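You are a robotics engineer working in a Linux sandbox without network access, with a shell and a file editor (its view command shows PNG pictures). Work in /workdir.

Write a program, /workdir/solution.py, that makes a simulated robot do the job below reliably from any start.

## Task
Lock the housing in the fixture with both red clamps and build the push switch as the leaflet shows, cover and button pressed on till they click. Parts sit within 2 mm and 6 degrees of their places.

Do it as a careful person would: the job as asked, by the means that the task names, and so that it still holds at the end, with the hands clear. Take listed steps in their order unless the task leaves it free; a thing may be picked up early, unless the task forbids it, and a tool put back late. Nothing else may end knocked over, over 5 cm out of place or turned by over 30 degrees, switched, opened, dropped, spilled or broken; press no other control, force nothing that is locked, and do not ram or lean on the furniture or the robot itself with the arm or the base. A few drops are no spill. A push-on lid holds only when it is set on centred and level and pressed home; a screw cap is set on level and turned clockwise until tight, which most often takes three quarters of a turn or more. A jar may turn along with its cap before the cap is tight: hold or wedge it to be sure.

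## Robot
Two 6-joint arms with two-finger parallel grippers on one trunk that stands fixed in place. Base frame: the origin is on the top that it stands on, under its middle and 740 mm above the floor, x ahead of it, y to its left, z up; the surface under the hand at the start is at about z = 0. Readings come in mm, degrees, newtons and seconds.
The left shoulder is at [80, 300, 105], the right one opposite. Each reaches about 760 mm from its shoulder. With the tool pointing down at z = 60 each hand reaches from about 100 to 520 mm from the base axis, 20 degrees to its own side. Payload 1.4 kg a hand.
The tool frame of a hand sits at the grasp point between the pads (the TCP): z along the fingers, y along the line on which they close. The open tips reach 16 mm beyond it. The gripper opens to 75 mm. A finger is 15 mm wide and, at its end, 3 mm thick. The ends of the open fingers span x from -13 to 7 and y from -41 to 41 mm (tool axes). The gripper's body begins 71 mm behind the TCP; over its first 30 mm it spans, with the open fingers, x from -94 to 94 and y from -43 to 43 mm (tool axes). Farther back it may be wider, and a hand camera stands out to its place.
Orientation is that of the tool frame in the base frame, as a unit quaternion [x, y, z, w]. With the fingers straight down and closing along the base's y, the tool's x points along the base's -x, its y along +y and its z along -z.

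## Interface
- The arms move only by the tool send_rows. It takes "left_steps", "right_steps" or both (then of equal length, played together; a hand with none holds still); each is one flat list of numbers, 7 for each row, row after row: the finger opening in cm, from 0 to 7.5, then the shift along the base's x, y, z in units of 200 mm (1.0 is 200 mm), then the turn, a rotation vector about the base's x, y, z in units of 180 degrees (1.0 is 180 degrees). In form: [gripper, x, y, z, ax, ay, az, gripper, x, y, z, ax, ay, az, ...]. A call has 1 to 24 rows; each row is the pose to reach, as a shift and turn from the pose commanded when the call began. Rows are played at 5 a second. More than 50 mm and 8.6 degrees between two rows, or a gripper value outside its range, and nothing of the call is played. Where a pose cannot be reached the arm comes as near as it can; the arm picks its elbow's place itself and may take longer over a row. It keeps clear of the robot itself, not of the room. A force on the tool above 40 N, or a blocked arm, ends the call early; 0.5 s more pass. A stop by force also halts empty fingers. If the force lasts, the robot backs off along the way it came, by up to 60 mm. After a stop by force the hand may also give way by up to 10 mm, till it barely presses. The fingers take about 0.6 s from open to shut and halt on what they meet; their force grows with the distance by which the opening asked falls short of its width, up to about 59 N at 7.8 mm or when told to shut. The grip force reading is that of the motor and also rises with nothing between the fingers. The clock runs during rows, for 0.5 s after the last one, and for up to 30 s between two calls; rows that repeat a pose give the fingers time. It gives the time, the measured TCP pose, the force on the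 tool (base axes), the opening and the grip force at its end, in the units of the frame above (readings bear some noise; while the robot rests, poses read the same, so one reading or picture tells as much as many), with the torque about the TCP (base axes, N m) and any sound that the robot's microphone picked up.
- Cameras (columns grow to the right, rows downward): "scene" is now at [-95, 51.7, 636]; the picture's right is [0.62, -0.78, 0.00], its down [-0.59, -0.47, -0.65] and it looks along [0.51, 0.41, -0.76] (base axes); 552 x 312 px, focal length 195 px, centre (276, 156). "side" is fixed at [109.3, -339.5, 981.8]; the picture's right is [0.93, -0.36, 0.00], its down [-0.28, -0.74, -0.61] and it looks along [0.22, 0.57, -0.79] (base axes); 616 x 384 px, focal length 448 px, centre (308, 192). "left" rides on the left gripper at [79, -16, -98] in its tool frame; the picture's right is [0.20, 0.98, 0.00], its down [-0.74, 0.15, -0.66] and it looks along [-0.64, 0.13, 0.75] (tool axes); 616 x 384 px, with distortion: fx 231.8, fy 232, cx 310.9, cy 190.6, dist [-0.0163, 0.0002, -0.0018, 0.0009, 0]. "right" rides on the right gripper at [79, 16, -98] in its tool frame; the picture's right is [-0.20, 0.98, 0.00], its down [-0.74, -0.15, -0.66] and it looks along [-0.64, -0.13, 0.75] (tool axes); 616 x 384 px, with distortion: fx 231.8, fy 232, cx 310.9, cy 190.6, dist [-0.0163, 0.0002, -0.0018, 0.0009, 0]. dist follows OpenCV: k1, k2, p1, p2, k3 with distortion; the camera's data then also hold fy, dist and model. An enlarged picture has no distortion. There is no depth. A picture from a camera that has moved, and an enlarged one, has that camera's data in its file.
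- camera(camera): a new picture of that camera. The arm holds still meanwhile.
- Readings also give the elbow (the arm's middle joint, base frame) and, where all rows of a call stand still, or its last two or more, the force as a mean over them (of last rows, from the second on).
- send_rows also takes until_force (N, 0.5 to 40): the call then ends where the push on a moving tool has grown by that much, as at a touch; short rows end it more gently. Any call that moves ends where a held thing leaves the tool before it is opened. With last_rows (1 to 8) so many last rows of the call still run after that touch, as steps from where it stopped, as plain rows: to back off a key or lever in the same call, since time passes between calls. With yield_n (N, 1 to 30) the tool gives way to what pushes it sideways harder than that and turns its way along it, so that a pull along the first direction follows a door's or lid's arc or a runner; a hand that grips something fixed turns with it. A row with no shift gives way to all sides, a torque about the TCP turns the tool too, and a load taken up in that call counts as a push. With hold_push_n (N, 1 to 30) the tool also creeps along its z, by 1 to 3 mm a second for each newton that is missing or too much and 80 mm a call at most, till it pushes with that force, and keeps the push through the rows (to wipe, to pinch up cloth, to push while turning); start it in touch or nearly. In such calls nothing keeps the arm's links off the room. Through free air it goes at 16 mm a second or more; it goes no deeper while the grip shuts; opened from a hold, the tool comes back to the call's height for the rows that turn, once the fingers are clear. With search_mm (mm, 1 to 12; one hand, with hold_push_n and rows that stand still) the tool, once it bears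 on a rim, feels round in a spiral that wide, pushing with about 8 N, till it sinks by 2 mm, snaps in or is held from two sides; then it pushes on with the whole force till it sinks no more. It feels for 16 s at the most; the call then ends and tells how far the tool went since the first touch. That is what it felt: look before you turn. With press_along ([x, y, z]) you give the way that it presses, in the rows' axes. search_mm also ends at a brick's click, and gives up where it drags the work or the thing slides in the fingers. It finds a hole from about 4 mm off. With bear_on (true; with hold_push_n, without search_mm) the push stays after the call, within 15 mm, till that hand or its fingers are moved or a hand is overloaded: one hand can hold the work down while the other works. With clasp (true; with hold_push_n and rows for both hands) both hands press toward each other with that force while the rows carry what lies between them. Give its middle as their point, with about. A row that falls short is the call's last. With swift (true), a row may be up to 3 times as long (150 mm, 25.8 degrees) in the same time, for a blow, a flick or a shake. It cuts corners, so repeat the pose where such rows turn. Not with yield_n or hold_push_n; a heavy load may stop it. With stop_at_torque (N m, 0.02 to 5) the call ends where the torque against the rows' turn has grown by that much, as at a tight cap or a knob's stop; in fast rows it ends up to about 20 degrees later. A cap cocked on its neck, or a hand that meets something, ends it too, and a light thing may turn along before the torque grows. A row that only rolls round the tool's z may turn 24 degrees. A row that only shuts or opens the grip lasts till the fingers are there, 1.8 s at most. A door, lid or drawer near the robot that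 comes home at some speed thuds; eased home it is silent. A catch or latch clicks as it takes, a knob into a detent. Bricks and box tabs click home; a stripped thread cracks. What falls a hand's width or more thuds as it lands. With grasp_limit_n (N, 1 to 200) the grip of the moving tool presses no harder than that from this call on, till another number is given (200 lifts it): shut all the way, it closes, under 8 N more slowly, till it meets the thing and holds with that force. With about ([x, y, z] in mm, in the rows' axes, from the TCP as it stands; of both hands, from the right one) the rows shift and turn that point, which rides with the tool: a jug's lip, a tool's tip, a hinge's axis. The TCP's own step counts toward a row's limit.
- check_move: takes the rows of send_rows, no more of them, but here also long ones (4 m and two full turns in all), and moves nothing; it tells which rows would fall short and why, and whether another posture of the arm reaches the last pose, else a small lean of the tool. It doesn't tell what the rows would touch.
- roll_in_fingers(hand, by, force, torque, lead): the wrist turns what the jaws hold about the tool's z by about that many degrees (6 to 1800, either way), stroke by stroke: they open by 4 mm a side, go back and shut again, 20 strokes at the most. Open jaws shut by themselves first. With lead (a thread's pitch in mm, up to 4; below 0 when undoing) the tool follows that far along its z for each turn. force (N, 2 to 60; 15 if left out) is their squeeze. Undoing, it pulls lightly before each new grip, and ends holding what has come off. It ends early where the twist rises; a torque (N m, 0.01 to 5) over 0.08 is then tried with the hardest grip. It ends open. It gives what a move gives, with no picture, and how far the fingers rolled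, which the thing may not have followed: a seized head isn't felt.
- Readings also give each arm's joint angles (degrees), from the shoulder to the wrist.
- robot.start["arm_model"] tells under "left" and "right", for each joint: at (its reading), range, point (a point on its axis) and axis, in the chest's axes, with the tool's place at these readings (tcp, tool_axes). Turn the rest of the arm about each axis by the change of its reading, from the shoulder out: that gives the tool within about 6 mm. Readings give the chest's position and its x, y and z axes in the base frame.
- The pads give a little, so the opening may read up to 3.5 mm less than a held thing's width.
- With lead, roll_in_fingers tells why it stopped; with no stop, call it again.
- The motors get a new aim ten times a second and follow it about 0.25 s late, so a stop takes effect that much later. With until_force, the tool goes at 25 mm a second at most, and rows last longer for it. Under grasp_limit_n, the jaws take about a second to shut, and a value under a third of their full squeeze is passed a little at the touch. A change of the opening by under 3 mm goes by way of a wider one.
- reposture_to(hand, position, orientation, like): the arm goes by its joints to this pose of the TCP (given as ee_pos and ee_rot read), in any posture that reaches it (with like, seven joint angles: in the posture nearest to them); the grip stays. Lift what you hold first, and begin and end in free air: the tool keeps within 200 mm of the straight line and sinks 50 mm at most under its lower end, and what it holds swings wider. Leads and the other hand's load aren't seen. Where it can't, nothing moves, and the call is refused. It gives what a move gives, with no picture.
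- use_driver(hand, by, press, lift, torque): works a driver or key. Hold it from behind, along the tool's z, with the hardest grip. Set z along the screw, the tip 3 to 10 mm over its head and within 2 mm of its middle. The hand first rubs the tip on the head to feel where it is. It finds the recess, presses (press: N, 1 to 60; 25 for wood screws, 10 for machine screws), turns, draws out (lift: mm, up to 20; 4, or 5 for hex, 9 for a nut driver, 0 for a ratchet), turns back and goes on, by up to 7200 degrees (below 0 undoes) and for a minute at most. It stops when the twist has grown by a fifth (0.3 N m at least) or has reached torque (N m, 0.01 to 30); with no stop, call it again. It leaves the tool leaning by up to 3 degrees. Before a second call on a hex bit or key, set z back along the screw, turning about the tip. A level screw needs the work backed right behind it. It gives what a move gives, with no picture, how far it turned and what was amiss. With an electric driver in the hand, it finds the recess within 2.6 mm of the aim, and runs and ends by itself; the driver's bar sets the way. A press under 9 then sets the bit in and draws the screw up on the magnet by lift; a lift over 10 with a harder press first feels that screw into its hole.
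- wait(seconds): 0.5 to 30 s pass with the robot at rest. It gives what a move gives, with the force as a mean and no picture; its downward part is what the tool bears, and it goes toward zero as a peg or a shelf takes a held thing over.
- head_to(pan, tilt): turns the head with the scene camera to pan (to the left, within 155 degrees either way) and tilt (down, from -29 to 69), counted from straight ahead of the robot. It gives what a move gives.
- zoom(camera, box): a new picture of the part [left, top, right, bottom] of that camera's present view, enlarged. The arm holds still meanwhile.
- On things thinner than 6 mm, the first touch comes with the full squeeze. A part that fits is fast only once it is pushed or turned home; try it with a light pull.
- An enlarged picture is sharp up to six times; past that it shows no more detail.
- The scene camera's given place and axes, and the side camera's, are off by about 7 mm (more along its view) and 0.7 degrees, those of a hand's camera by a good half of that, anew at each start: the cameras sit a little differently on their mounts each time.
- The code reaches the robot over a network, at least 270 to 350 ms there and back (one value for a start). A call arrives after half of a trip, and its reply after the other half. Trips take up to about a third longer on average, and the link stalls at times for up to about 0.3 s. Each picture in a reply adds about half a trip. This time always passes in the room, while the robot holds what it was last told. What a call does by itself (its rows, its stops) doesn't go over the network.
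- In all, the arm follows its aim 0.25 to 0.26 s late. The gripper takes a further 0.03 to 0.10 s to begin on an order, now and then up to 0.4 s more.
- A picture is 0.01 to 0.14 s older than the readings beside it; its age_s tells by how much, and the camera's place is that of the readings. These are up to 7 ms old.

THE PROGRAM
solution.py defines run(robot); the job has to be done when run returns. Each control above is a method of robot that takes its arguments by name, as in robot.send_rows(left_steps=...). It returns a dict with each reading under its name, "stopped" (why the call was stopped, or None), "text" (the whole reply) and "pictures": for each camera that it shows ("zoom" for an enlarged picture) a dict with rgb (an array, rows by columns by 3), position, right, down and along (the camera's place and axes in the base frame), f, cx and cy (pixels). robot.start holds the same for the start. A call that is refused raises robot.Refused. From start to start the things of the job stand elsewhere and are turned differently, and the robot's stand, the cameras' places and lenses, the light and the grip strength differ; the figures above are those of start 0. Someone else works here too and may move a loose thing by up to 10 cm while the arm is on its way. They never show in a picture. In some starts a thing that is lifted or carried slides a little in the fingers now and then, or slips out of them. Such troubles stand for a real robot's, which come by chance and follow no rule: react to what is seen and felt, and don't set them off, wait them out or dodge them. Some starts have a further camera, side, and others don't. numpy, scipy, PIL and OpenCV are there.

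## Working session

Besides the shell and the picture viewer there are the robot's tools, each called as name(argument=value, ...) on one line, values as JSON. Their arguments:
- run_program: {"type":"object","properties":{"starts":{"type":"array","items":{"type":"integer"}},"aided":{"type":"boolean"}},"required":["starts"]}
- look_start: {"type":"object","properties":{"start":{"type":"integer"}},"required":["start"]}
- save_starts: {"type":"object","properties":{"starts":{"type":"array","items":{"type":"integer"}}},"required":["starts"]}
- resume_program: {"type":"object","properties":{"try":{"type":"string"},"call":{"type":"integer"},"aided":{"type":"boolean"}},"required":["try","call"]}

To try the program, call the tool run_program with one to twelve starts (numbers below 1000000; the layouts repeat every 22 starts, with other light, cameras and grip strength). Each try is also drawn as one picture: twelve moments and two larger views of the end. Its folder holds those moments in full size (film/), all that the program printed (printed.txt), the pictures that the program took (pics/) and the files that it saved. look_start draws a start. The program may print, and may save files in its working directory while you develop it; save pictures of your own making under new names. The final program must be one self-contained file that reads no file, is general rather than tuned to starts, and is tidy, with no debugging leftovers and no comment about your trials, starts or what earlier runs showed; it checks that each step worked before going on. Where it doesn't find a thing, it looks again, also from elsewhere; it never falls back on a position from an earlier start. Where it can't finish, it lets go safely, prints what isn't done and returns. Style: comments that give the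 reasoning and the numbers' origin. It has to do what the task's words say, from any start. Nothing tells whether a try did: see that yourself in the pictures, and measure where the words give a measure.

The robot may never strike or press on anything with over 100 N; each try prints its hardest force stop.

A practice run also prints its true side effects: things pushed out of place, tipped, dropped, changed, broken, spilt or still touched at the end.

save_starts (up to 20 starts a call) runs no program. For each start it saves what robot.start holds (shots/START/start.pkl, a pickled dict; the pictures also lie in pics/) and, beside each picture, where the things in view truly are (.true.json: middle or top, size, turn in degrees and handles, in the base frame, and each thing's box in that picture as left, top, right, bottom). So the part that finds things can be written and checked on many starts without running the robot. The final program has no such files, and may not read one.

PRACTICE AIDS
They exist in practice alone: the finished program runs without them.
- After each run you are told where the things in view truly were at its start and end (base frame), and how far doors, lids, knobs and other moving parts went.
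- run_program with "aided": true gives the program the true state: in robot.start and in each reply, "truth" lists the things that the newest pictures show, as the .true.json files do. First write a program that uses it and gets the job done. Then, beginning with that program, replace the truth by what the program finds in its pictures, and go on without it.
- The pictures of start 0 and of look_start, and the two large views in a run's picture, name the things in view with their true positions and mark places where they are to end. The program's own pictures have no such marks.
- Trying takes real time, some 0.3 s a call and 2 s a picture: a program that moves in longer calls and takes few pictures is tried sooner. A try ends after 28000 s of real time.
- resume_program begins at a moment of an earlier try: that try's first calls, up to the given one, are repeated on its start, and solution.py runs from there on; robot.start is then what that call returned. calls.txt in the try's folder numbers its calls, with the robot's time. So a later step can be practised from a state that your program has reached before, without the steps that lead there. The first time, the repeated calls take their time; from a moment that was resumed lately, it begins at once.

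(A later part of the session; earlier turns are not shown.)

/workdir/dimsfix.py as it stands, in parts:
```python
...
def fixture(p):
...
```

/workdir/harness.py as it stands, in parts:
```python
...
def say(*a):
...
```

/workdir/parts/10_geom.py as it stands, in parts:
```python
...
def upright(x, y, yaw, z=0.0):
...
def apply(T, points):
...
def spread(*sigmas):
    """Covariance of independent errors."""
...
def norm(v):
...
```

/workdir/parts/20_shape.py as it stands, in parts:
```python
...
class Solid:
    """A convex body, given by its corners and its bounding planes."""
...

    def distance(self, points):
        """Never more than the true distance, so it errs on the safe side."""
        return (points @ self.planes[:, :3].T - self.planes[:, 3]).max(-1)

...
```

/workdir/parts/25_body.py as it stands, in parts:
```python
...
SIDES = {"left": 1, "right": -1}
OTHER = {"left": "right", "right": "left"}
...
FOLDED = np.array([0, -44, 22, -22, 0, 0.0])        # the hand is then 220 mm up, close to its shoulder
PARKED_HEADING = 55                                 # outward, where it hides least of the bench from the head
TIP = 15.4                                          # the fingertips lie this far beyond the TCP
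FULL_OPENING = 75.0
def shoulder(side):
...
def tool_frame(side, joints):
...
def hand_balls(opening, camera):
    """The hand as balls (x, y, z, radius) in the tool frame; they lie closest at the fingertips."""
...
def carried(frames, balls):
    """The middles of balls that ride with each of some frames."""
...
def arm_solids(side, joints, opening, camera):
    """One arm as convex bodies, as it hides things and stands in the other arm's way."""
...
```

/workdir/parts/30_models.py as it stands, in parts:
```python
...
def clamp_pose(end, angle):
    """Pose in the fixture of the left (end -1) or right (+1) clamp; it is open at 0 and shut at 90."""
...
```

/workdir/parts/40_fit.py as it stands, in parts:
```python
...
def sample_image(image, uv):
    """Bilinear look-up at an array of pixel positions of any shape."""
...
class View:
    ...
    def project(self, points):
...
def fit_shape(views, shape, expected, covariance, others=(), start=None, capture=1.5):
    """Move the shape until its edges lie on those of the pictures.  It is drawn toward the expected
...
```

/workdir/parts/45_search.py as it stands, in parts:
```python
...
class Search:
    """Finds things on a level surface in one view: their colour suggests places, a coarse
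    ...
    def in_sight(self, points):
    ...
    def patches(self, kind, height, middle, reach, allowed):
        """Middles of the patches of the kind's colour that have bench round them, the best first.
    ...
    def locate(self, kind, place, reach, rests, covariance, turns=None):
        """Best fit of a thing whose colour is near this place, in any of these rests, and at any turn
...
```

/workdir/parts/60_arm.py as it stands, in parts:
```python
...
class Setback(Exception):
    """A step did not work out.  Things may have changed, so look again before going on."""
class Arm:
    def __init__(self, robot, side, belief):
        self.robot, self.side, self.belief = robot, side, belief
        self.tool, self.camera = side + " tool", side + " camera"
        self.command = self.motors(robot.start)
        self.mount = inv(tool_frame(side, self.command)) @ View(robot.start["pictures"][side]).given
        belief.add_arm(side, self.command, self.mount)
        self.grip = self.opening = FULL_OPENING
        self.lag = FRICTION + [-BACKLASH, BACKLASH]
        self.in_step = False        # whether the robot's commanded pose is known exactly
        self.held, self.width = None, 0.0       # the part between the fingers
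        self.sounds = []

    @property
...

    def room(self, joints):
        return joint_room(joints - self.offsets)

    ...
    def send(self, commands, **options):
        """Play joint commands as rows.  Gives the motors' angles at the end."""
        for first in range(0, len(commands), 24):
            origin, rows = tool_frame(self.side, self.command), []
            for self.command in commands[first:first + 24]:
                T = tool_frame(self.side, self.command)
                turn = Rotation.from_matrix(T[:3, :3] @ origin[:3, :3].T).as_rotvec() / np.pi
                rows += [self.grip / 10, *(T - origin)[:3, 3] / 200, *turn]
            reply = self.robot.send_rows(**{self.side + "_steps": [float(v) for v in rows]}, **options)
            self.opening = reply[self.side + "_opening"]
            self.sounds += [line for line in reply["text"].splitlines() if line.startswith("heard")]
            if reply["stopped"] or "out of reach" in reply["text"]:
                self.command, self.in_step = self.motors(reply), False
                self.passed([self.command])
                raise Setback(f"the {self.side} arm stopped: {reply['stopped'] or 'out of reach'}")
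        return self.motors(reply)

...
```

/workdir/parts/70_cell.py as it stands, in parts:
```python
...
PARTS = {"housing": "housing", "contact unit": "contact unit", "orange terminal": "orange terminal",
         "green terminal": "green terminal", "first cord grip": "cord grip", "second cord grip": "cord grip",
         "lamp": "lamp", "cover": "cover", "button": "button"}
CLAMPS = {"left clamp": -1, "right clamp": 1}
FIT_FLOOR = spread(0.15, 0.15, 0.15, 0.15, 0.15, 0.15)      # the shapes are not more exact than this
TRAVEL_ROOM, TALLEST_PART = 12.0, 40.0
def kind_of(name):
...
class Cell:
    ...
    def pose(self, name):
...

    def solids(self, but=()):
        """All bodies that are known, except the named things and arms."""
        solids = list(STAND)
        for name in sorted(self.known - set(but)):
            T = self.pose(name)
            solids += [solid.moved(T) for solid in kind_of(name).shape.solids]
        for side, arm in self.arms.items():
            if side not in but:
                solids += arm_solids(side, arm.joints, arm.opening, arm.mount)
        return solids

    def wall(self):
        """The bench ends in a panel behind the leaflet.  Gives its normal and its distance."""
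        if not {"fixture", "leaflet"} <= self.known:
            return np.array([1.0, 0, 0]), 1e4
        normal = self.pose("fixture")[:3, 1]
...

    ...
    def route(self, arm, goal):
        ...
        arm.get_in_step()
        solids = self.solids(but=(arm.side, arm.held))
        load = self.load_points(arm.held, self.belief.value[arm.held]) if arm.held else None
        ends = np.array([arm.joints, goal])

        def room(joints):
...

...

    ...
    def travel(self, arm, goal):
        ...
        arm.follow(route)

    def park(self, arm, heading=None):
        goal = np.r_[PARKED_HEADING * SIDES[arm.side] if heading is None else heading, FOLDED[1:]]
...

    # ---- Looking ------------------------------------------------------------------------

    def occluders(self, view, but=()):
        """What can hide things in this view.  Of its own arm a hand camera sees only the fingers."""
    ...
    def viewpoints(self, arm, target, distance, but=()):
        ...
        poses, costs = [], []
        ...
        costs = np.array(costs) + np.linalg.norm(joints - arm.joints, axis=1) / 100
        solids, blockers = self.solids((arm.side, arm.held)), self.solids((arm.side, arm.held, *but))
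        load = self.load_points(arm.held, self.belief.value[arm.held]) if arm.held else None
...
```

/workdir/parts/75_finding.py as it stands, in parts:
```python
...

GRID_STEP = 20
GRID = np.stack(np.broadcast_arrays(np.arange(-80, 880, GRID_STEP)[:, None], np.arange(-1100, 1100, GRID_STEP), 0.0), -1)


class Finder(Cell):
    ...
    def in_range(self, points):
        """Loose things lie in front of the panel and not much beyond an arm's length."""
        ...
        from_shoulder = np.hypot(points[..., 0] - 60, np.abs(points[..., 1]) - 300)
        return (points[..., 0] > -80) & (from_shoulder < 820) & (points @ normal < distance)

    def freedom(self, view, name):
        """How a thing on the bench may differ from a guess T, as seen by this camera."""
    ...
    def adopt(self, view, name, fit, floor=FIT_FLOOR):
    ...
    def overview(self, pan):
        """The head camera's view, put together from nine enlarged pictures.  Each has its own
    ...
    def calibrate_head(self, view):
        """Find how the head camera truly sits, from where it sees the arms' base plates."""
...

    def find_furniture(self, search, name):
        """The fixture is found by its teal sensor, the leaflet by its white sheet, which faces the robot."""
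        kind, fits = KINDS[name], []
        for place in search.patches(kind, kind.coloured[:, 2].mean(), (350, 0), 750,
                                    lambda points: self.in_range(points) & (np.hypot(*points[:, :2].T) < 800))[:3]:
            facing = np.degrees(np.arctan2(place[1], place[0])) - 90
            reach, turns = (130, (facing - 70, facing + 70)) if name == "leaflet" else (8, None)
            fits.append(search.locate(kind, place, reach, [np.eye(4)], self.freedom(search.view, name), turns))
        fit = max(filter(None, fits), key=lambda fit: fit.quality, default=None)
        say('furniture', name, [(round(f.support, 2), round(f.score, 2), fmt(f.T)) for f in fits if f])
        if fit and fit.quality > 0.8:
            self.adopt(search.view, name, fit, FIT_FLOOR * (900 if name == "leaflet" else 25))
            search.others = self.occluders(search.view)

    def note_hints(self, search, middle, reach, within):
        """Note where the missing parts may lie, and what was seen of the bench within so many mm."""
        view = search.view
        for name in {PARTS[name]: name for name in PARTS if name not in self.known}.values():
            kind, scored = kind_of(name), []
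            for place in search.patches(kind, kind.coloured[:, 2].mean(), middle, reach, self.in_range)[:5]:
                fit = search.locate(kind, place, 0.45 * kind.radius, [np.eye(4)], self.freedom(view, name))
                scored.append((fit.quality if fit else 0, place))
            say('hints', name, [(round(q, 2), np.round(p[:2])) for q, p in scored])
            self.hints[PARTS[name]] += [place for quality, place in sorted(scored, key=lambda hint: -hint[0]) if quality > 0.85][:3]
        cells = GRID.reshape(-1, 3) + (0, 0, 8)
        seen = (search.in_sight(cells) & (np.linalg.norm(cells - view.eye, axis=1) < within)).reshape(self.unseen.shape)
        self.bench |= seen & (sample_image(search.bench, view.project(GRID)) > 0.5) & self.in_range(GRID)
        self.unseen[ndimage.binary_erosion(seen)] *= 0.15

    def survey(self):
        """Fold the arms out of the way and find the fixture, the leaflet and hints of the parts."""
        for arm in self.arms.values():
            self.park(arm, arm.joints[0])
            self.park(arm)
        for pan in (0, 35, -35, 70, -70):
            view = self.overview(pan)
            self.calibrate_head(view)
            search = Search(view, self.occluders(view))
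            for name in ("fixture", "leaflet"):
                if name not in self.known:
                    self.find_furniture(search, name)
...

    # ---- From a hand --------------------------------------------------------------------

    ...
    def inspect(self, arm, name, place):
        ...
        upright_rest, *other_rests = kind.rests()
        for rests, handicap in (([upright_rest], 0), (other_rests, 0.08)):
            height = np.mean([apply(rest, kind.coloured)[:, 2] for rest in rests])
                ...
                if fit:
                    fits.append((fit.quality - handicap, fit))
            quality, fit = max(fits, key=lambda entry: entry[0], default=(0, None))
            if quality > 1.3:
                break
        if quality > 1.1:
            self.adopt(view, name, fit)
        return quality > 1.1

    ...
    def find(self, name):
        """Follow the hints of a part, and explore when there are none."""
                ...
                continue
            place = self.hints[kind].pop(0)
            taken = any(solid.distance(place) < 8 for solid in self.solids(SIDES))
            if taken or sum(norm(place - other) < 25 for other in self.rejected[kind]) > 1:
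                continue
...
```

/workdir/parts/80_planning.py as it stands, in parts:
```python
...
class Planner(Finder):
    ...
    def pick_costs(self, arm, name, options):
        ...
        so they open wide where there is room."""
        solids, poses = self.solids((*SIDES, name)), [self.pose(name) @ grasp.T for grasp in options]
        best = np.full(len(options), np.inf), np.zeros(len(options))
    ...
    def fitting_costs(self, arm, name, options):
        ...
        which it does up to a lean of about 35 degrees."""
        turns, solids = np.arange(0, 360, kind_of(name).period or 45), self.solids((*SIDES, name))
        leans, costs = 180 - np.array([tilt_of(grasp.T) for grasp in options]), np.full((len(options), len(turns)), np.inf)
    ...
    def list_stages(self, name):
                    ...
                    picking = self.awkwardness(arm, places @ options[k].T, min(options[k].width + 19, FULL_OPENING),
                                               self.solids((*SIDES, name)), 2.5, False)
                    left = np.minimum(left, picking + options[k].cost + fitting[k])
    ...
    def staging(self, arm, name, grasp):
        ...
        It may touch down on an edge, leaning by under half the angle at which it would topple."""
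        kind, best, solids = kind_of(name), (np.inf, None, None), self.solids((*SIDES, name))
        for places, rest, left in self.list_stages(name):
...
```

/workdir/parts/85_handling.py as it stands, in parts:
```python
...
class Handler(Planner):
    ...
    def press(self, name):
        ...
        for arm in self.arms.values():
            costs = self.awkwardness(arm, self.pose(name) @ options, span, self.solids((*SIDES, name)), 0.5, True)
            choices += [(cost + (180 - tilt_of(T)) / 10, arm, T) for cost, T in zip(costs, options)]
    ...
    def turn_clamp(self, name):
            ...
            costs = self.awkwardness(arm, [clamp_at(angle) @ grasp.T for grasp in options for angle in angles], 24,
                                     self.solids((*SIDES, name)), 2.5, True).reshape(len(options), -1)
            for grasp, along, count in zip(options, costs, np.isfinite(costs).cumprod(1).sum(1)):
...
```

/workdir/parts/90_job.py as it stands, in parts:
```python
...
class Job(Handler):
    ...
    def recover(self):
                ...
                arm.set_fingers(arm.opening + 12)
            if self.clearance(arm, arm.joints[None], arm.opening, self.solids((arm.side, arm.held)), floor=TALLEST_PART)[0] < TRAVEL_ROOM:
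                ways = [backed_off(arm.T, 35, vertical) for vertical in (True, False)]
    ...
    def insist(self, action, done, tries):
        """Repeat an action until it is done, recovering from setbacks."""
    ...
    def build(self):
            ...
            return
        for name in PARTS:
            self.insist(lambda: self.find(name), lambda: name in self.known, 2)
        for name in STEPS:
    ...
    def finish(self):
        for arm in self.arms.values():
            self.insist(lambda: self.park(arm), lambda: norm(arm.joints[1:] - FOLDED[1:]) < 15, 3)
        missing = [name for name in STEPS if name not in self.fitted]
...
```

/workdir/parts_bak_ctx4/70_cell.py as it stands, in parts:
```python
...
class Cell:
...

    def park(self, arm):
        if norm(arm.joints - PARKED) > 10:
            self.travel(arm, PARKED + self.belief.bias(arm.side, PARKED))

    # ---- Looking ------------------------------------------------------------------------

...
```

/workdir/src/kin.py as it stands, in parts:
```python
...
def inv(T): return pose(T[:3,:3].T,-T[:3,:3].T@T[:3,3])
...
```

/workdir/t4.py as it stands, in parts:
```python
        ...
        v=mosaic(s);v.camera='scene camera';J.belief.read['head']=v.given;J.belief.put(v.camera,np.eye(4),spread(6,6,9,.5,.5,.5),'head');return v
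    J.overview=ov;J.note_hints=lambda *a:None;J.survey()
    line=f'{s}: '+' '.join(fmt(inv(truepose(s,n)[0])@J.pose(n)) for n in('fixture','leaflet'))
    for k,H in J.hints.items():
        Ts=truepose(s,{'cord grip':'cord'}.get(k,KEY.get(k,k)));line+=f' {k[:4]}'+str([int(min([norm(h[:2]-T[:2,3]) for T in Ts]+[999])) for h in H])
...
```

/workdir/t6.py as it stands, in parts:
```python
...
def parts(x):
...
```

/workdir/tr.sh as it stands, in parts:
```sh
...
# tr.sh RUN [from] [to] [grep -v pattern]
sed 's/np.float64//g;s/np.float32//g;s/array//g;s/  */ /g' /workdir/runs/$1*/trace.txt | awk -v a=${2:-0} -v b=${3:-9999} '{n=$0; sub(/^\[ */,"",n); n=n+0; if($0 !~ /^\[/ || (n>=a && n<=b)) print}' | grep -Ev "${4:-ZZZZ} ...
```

View /workdir/v/a.png

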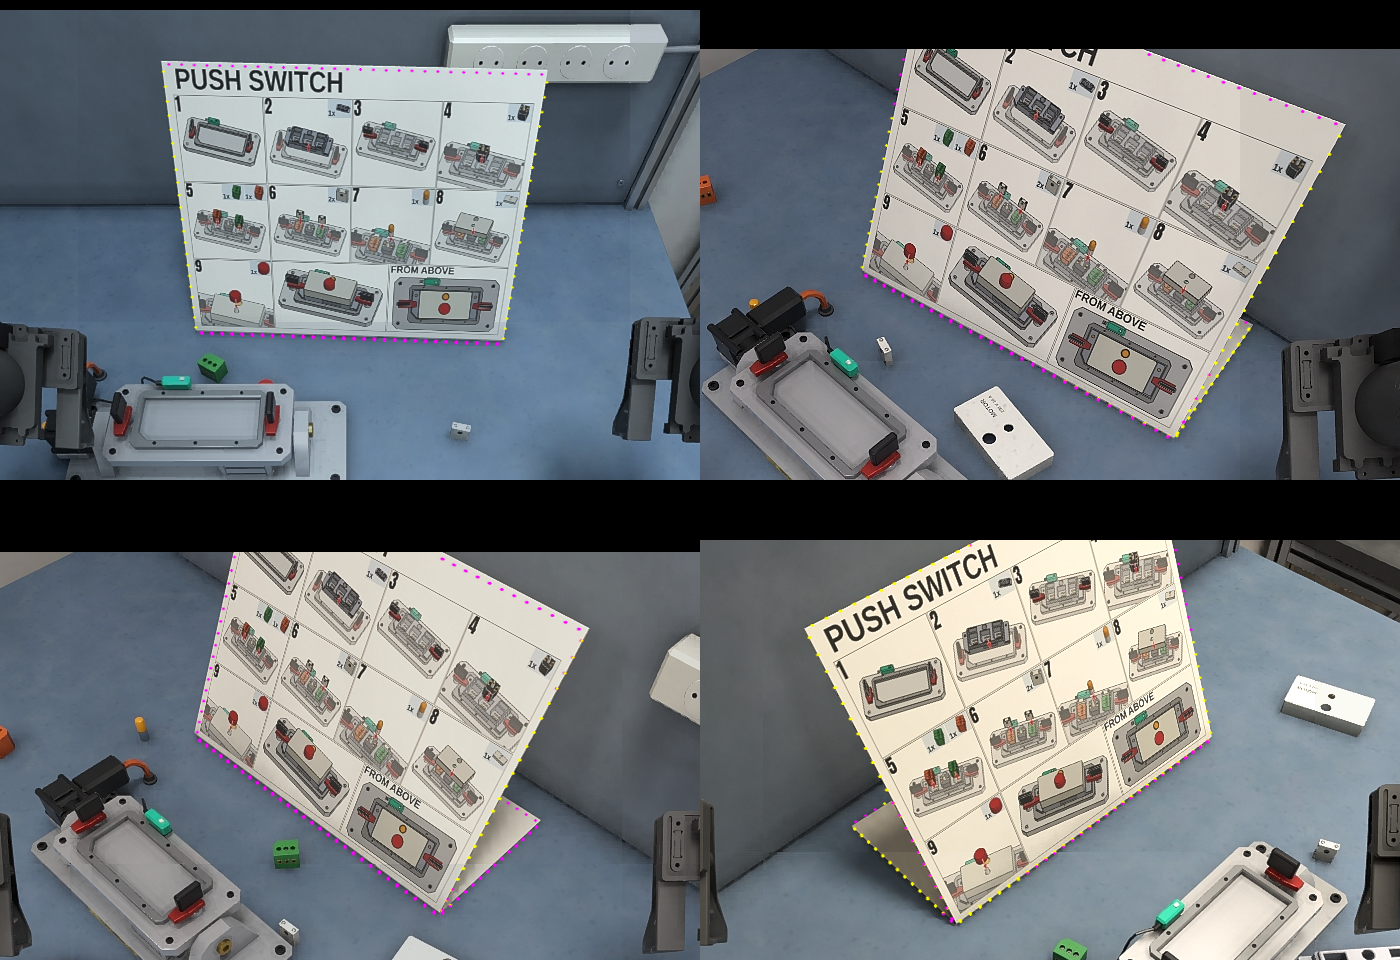

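```bash
cd /workdir && python3 - <<'EOF'
p='parts/75_finding.py';s=open(p).read()
a=s.index("    def find_furniture");b=s.index("    # ---- From a hand")
s=s[:a]+'''    def find_furniture(self, search, name):
        """The fixture is found by its teal sensor, the leaflet by its white sheet, which faces the robot
        from behind the fixture.  Both have many like edges side by side, so the fit is started afresh
        from all round the first result."""
        def allowed(points):
            if name == "fixture":
                return self.in_range(points) & (np.hypot(*points[:, :2].T) < 800)
            across, behind, _ = apply(inv(self.pose("fixture")), points).T
            return (np.abs(across) < 550) & (np.abs(behind - 300) < 200)

        view, kind, fits = search.view, KINDS[name], []
        for place in search.patches(kind, kind.coloured[:, 2].mean(), (350, 0), 750, allowed)[:3]:
            facing = np.degrees(np.arctan2(place[1], place[0])) - 90
            reach, turns = (130, (facing - 70, facing + 70)) if name == "leaflet" else (8, None)
            fits.append(search.locate(kind, place, reach, [np.eye(4)], self.freedom(view, name), turns))
        fit = max(filter(None, fits), key=lambda fit: fit.quality, default=None)
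        if fit and fit.quality > 1.0:
            guess, step = fit.guess, 0.6 * kind.grain
            for _ in range(2):
                starts = [fit.T @ upright(x, y, np.degrees(turn / kind.radius)) for x, y, turn in product((-step, 0, step), repeat=3)]
                fit = max((fit_shape([view], kind.sketch, guess, self.freedom(view, name)(guess), search.others, T, step / 2) for T in starts),
                          key=lambda fit: fit.merit)
            say("plates", name, fit.support)
            fit.guess = guess
            self.adopt(view, name, fit, FIT_FLOOR * (100 if name == "leaflet" else 25))
            search.others = self.occluders(view)

    def note_hints(self, search, middle, reach, within):
        """Note where the missing parts may lie, and what was seen of the bench within so many mm."""
        view = search.view
        for name in {PARTS[name]: name for name in PARTS if name not in self.known}.values():
            kind, hints = kind_of(name), self.hints[PARTS[name]]
            for place in search.patches(kind, kind.coloured[:, 2].mean(), middle, reach, self.in_range)[:5]:
                fit = search.locate(kind, place, 0.45 * kind.radius, [np.eye(4)], self.freedom(view, name))
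                if fit and fit.quality > 0.85:
                    hints.append(Hint(fit.quality, apply(fit.T, kind.coloured.mean(0))))
            hints.sort(key=lambda hint: -hint.quality)
            hints[:] = [hint for k, hint in enumerate(hints) if all(norm(hint.place - other.place) > 15 for other in hints[:k])][:4]
            say('hints', name, [(round(q, 2), np.round(p[:2])) for q, p in hints])
        cells = GRID.reshape(-1, 3) + (0, 0, 8)
        seen = (search.in_sight(cells) & (np.linalg.norm(cells - view.eye, axis=1) < within)).reshape(self.unseen.shape)
        self.bench |= seen & (sample_image(search.bench, view.project(GRID)) > 0.5) & self.in_range(GRID)
        self.unseen[ndimage.binary_erosion(seen)] *= 0.15

    def survey(self):
        """Fold the arms where they are and find the fixture, the leaflet and hints of the parts.  Then
        swing the arms outward, as far as the back panel allows, and look at what they hid."""
        for arm in self.arms.values():
            self.park(arm)
        for pan in (0, 35, -35, 70, -70):
            view = self.overview(pan)
            self.calibrate_head(view)
            search = Search(view, self.occluders(view))
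            for name in ("fixture", "leaflet"):
                if name not in self.known and (name == "fixture" or "fixture" in self.known):
                    self.find_furniture(search, name)
            if "leaflet" in self.known:
                break
        else:
            raise Setback("the fixture or the leaflet is not to be seen")
        middle = self.pose("fixture")[:3, 3]
        self.order.sort(key=lambda side: norm(middle - shoulder(side)))
        self.unseen = 1 / (1 + (np.linalg.norm(GRID - middle, axis=2) / 550) ** 6)
        self.note_hints(search, middle, 560, 1300)
        for arm in self.arms.values():
            postures = FOLDED + np.outer(np.arange(0, 56, 5) * SIDES[arm.side], np.eye(6)[0])
            normal, distance = self.wall()
            # 60 mm are left for what hangs on the panel, such as the row of sockets.
            clear = (carried(tool_frame(arm.side, postures), hand_balls(FULL_OPENING, arm.mount)) @ normal).max(1) < distance - 60
            arm.parked = postures[max(clear.cumprod().sum() - 1, 0)]
            self.park(arm)
        if min(len([hint for hint in self.hints[kind] if hint.quality > 1.25]) - list(PARTS.values()).count(kind) for kind in self.hints) < 0:
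            view = self.overview(pan)
            view.T = self.pose(view.camera)
            self.note_hints(Search(view, self.occluders(view)), middle, 560, 1300)
        for name, end in CLAMPS.items():
            self.belief.put(name, clamp_pose(end, 0), spread(0.3, 0.3, 0.3, 0.1, 0.1, 3), "fixture")
            self.known.add(name)

'''+s[b:]
s=s.replace("GRID_STEP = 20\nGRID = np.stack(np.broadcast_arrays(np.arange(-80, 880, GRID_STEP)[:, None], np.arange(-1100, 1100, GRID_STEP), 0.0), -1)\n",
"GRID = np.stack(np.broadcast_arrays(np.arange(-80, 880, 20)[:, None], np.arange(-1100, 1100, 20), 0.0), -1)    # on the bench\nHint = namedtuple(\"Hint\", \"quality place\")\n")
s=s.replace('''            place = self.hints[kind].pop(0)
            taken = any(solid.distance(place) < 8 for solid in self.solids(SIDES))
''','''            place = self.hints[kind].pop(0).place
            taken = any(solid.distance(place) < 2 for solid in self.solids(SIDES))
''')
s=s.replace('''        for rests, handicap in (([upright_rest], 0), (other_rests, 0.08)):''','''        for rests, handicap in (([upright_rest], 0), (other_rests, 0.15)):''')
s=s.replace('''                if fit:
                    fits.append((fit.quality - handicap, fit))''','''                if fit and fit.support > 0.45:
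                    fits.append((fit.quality - handicap, fit))''')
s=s.replace("        if quality > 1.1:\n            self.adopt(view, name, fit)\n        return quality > 1.1","        if quality > 1.15:\n            self.adopt(view, name, fit)\n        return quality > 1.15")
s=s.replace("return (points[..., 0] > -80) & (from_shoulder < 820)","return (points[..., 0] > 0) & (from_shoulder < 820)")
s=s.replace("np.arange(-80, 880, 20)","np.arange(0, 880, 20)")
open(p,'w').write(s)

p='parts/70_cell.py';s=open(p).read()
a=s.index("    def park(");b=s.index("    # ---- Looking")
s=s[:a]+'''    def park(self, arm):
        if not arm.is_parked():
            self.travel(arm, arm.parked + arm.offsets)

'''+s[b:]
s=s.replace('''    def solids(self, but=()):
        """All bodies that are known, except the named things and arms."""''','''    def solids(self, but=()):
        """All bodies that are known, except the named things and arms, as they hide things."""''')
s=s.replace('''    def wall(self):''','''    def obstacles(self, arm, but=None):
        """What an arm has to keep clear of.  The other arm will be parked by then; it gets 25 mm more
        room, since the errors of both add up."""
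        other = self.arms[OTHER[arm.side]]
        joints = other.joints if other.is_parked() or arm.is_parked() is False and self.busy is arm else other.parked
        return self.solids((*SIDES, arm.held, but)) + [solid.grown(25) for solid in arm_solids(other.side, joints, other.opening, other.mount)]

    def wall(self):''')
s=s.replace("        joints = other.joints if other.is_parked() or arm.is_parked() is False and self.busy is arm else other.parked\n","")
s=s.replace("arm_solids(other.side, joints, other.opening, other.mount)]","arm_solids(other.side, other.parked, FULL_OPENING, other.mount)]")
s=s.replace("        solids = self.solids(but=(arm.side, arm.held))\n","        solids = self.obstacles(arm)\n")
s=s.replace("solids, blockers = self.solids((arm.side, arm.held)), self.solids((arm.side, arm.held, *but))","solids, blockers = self.obstacles(arm), self.solids((*SIDES, arm.held, *but))")
open(p,'w').write(s)

p='parts/20_shape.py';s=open(p).read()
s=s.replace('''    def distance(self, points):''','''    def grown(self, margin):
        return Solid(self.corners, self.planes + (0, 0, 0, margin))

    def distance(self, points):''')
open(p,'w').write(s)

p='parts/25_body.py';s=open(p).read()
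s=s.replace("PARKED_HEADING = 55                                 # outward, where it hides least of the bench from the head\n","")
open(p,'w').write(s)

p='parts/60_arm.py';s=open(p).read()
s=s.replace("        self.sounds = []\n","        self.parked = np.r_[self.command[0], FOLDED[1:]]\n        self.sounds = []\n")
s=s.replace('''    def room(self, joints):''','''    def is_parked(self):
        return norm(self.belief.read[self.side] - self.parked) < 6

    def room(self, joints):''')
s=s.replace('''                raise Setback(f"the {self.side} arm stopped: {reply['stopped'] or 'out of reach'}")
''','''                raise Setback(f"the {self.side} arm stopped: {reply['stopped'] or 'out of reach'}")
''')
open(p,'w').write(s)

for p in('parts/80_planning.py','parts/85_handling.py'):
    s=open(p).read()
    s=s.replace("self.solids((*SIDES, name)), [self.pose(name)","self.obstacles(arm, name), [self.pose(name)")
    s=s.replace("kind_of(name).period or 45), self.solids((*SIDES, name))","kind_of(name).period or 45), self.obstacles(arm, name)")
    s=s.replace("                                               self.solids((*SIDES, name)), 2.5, False)","                                               self.obstacles(arm, name), 2.5, False)")
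    s=s.replace("(np.inf, None, None), self.solids((*SIDES, name))","(np.inf, None, None), self.obstacles(arm, name)")
    s=s.replace("span, self.solids((*SIDES, name)), 0.5, True)","span, self.obstacles(arm, name), 0.5, True)")
    s=s.replace("self.solids((*SIDES, name)), 2.5, True)","self.obstacles(arm, name), 2.5, True)")
    open(p,'w').write(s)
p='parts/90_job.py';s=open(p).read()
s=s.replace("self.solids((arm.side, arm.held)), floor=TALLEST_PART)","self.obstacles(arm), floor=TALLEST_PART)")
s=s.replace("lambda: norm(arm.joints[1:] - FOLDED[1:]) < 15, 3)","arm.is_parked, 3)")
s=s.replace("        for name in PARTS:\n            self.insist(lambda: self.find(name)","        # The surest hints come first, so that a part that is found cannot be taken for another.\n        for name in sorted(PARTS, key=lambda name: -max([hint.quality for hint in self.hints[PARTS[name]]] + [0])):\n            self.insist(lambda: self.find(name)")
open(p,'w').write(s)
EOF
grep -n "solids((" parts/*.py; sed -i "s/J.overview=ov;/J.overview=ov;J.hints={k:[Hint(2,0)]*2 for k in J.hints};/; s/for k,H in J.hints.items():/line+=str([a.parked[0] for a in J.arms.values()])\n    for k,H in ():/" t4.py
(python3 t4.py $(seq 0 10) > v/o1.txt 2>&1 & python3 t4.py $(seq 11 21) > v/o2.txt 2>&1; wait); cat v/o1.txt v/o2.txt | sed 's/np.float64//g;s/np.float32//g;s/hous.*//;s/\(0\.[0-9][0-9]\)[0-9]*/\1/;s/plates//;s/(.*| .*)$//' | paste - - - - | cut -c1-260
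```

```text
parts/70_cell.py:54:        return self.solids((*SIDES, arm.held, but)) + [solid.grown(25) for solid in arm_solids(other.side, other.parked, FULL_OPENING, other.mount)]
parts/70_cell.py:145:                return self.solids((*but, arm.side)) + [solid.moved(arm.T) for solid in hand]
parts/70_cell.py:213:        solids, blockers = self.obstacles(arm), self.solids((*SIDES, arm.held, *but))
parts/80_planning.py:121:        room = np.min([solid.distance(cells + (0, 0, 5)) for solid in self.solids((*SIDES, name))], 0) - kind_of(name).radius
     0.85 	     fixture 0.56	     leaflet 0.88	0: (0.8 0.4 -0.0 | 0.0 -0.0 0.0) (0.1 1.0 0.0 | -0.0 -0.0 0.4)[(55.0), (0.0)] 0 16s
     0.85 	     fixture 0.62	     leaflet 0.89	1: (-0.2 0.9 -0.0 | 0.0 -0.0 -0.2) (-0.6 1.0 -0.0 | -0.0 0.0 -0.3)[(55.0), (-5.0)] 0 16s
     0.8 	     fixture 0.63	     leaflet 0.80	2: (0.2 1.6 0.0 | 0.0 -0.0 0.2) (-0.4 1.4 0.0 | -0.0 0.0 -0.1)[(55.0), (-55.0)] 0 15s
     0.83 	     fixture 0.63	     leaflet 0.86	3: (-0.0 0.7 0.0 | 0.0 0.0 -0.1) (-0.1 0.9 0.0 | -0.0 0.0 -0.4)[(55.0), (0.0)] 0 13s
     0.86 	     fixture 0.72	     leaflet 0.85	4: (-0.1 -0.5 0.0 | -0.0 -0.0 -0.0) (-0.6 2.3 0.0 | -0.0 -0.0 0.4)[(55.0), (-55.0)] 0 15s
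     0.84 	     fixture 0.62	     leaflet 0.85	5: (0.3 0.5 -0.0 | 0.0 -0.0 -0.3) (0.3 1.0 0.0 | -0.0 -0.0 -0.5)[(55.0), (-55.0)] 0 15s
     0.82 	     fixture 0.69	     leaflet 0.84	6: (0.5 0.1 0.0 | -0.0 0.0 -0.0) (1.0 1.4 0.0 | -0.0 0.0 0.1)[(55.0), (-55.0)] 0 14s
     0.85 	     fixture 0.64	     leaflet 0.84	7: (0.1 0.6 -0.0 | 0.0 -0.0 -0.3) (-0.0 0.9 0.0 | -0.0 -0.0 0.4)[(55.0), (-5.0)] 0 15s
     0.84 	     fixture 0.70	     leaflet 0.83	8: (0.1 -0.1 0.0 | -0.0 -0.0 -0.1) (0.3 1.3 -0.0 | -0.0 0.0 -0.1)[(55.0), (-55.0)] 0 16s
     0.86 	     fixture 0.72	     leaflet 0.85	9: (-0.1 -0.3 0.0 | -0.0 -0.0 0.0) (-0.1 1.8 -0.0 | -0.0 0.0 0.7)[(55.0), (-55.0)] 0 15s
     0.8 	     fixture 0.65	     leaflet 0.81	10: (0.1 1.1 0.0 | 0.0 0.0 -0.1) (-0.4 0.5 0.0 | -0.0 0.0 0.1)[(55.0), (-55.0)] 0 15s
     0.85 	     fixture 0.63	     leaflet 0.84	11: (0.3 -0.0 -0.0 | 0.0 -0.0 0.0) (-1.0 0.6 0.0 | -0.0 -0.0 -0.3)[(55.0), (-15.0)] 0 15s
     0.84 	     fixture 0.63	     leaflet 0.83	12: (-0.1 0.6 -0.0 | 0.0 -0.0 -0.1) (-0.9 0.7 0.0 | -0.0 0.0 0.4)[(55.0), (-55.0)] 0 15s
     0.84 	     fixture 0.62	     leaflet 0.86	13: (-0.0 0.2 0.0 | 0.0 0.0 0.1) (-0.8 0.2 0.0 | -0.0 0.0 0.2)[(55.0), (-10.0)] 0 15s
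     0.87 	     fixture 0.60	     leaflet 0.87	14: (0.1 0.6 0.0 | 0.0 -0.0 -0.1) (-0.3 1.0 0.0 | -0.0 0.0 -0.2)[(55.0), (-55.0)] 0 14s
     0.8 	     fixture 0.65	     leaflet 0.83	15: (-0.1 0.6 -0.0 | 0.0 -0.0 0.0) (-0.6 1.6 0.0 | -0.0 -0.0 -0.5)[(55.0), (0.0)] 0 14s
     0.86 	     fixture 0.66	     leaflet 0.86	16: (-0.1 0.7 0.0 | 0.0 -0.0 -0.3) (0.0 1.5 -0.0 | -0.0 0.0 -0.1)[(55.0), (-55.0)] 0 16s
     0.81 	     fixture 0.64	     leaflet 0.85	17: (0.1 0.7 0.0 | 0.0 -0.0 -0.2) (-1.1 0.6 -0.0 | -0.0 0.0 0.2)[(55.0), (0.0)] 0 15s
     0.83 	     fixture 0.61	     leaflet 0.88	18: (0.2 0.1 -0.0 | -0.0 0.0 -0.1) (1.0 0.2 0.0 | -0.0 -0.0 0.3)[(0.0), (-55.0)] 0 15s
     0.82 	     fixture 0.64	     leaflet 0.84	19: (-0.0 0.6 -0.0 | 0.0 -0.0 -0.1) (-0.9 1.0 -0.0 | -0.0 0.0 -0.4)[(55.0), (-55.0)] 0 14s
     0.86 	     fixture 0.63	     leaflet 0.89	20: (0.2 -0.7 -0.0 | -0.0 -0.0 0.0) (-1.1 1.4 0.0 | -0.0 -0.0 -0.1)[(55.0), (-55.0)] 0 15s
     0.79 	     fixture 0.70	     leaflet 0.86	21: (0.2 0.2 -0.0 | -0.0 0.0 0.1) (0.6 0.5 0.0 | -0.0 -0.0 0.3)[(0.0), (-55.0)] 0 16s
```

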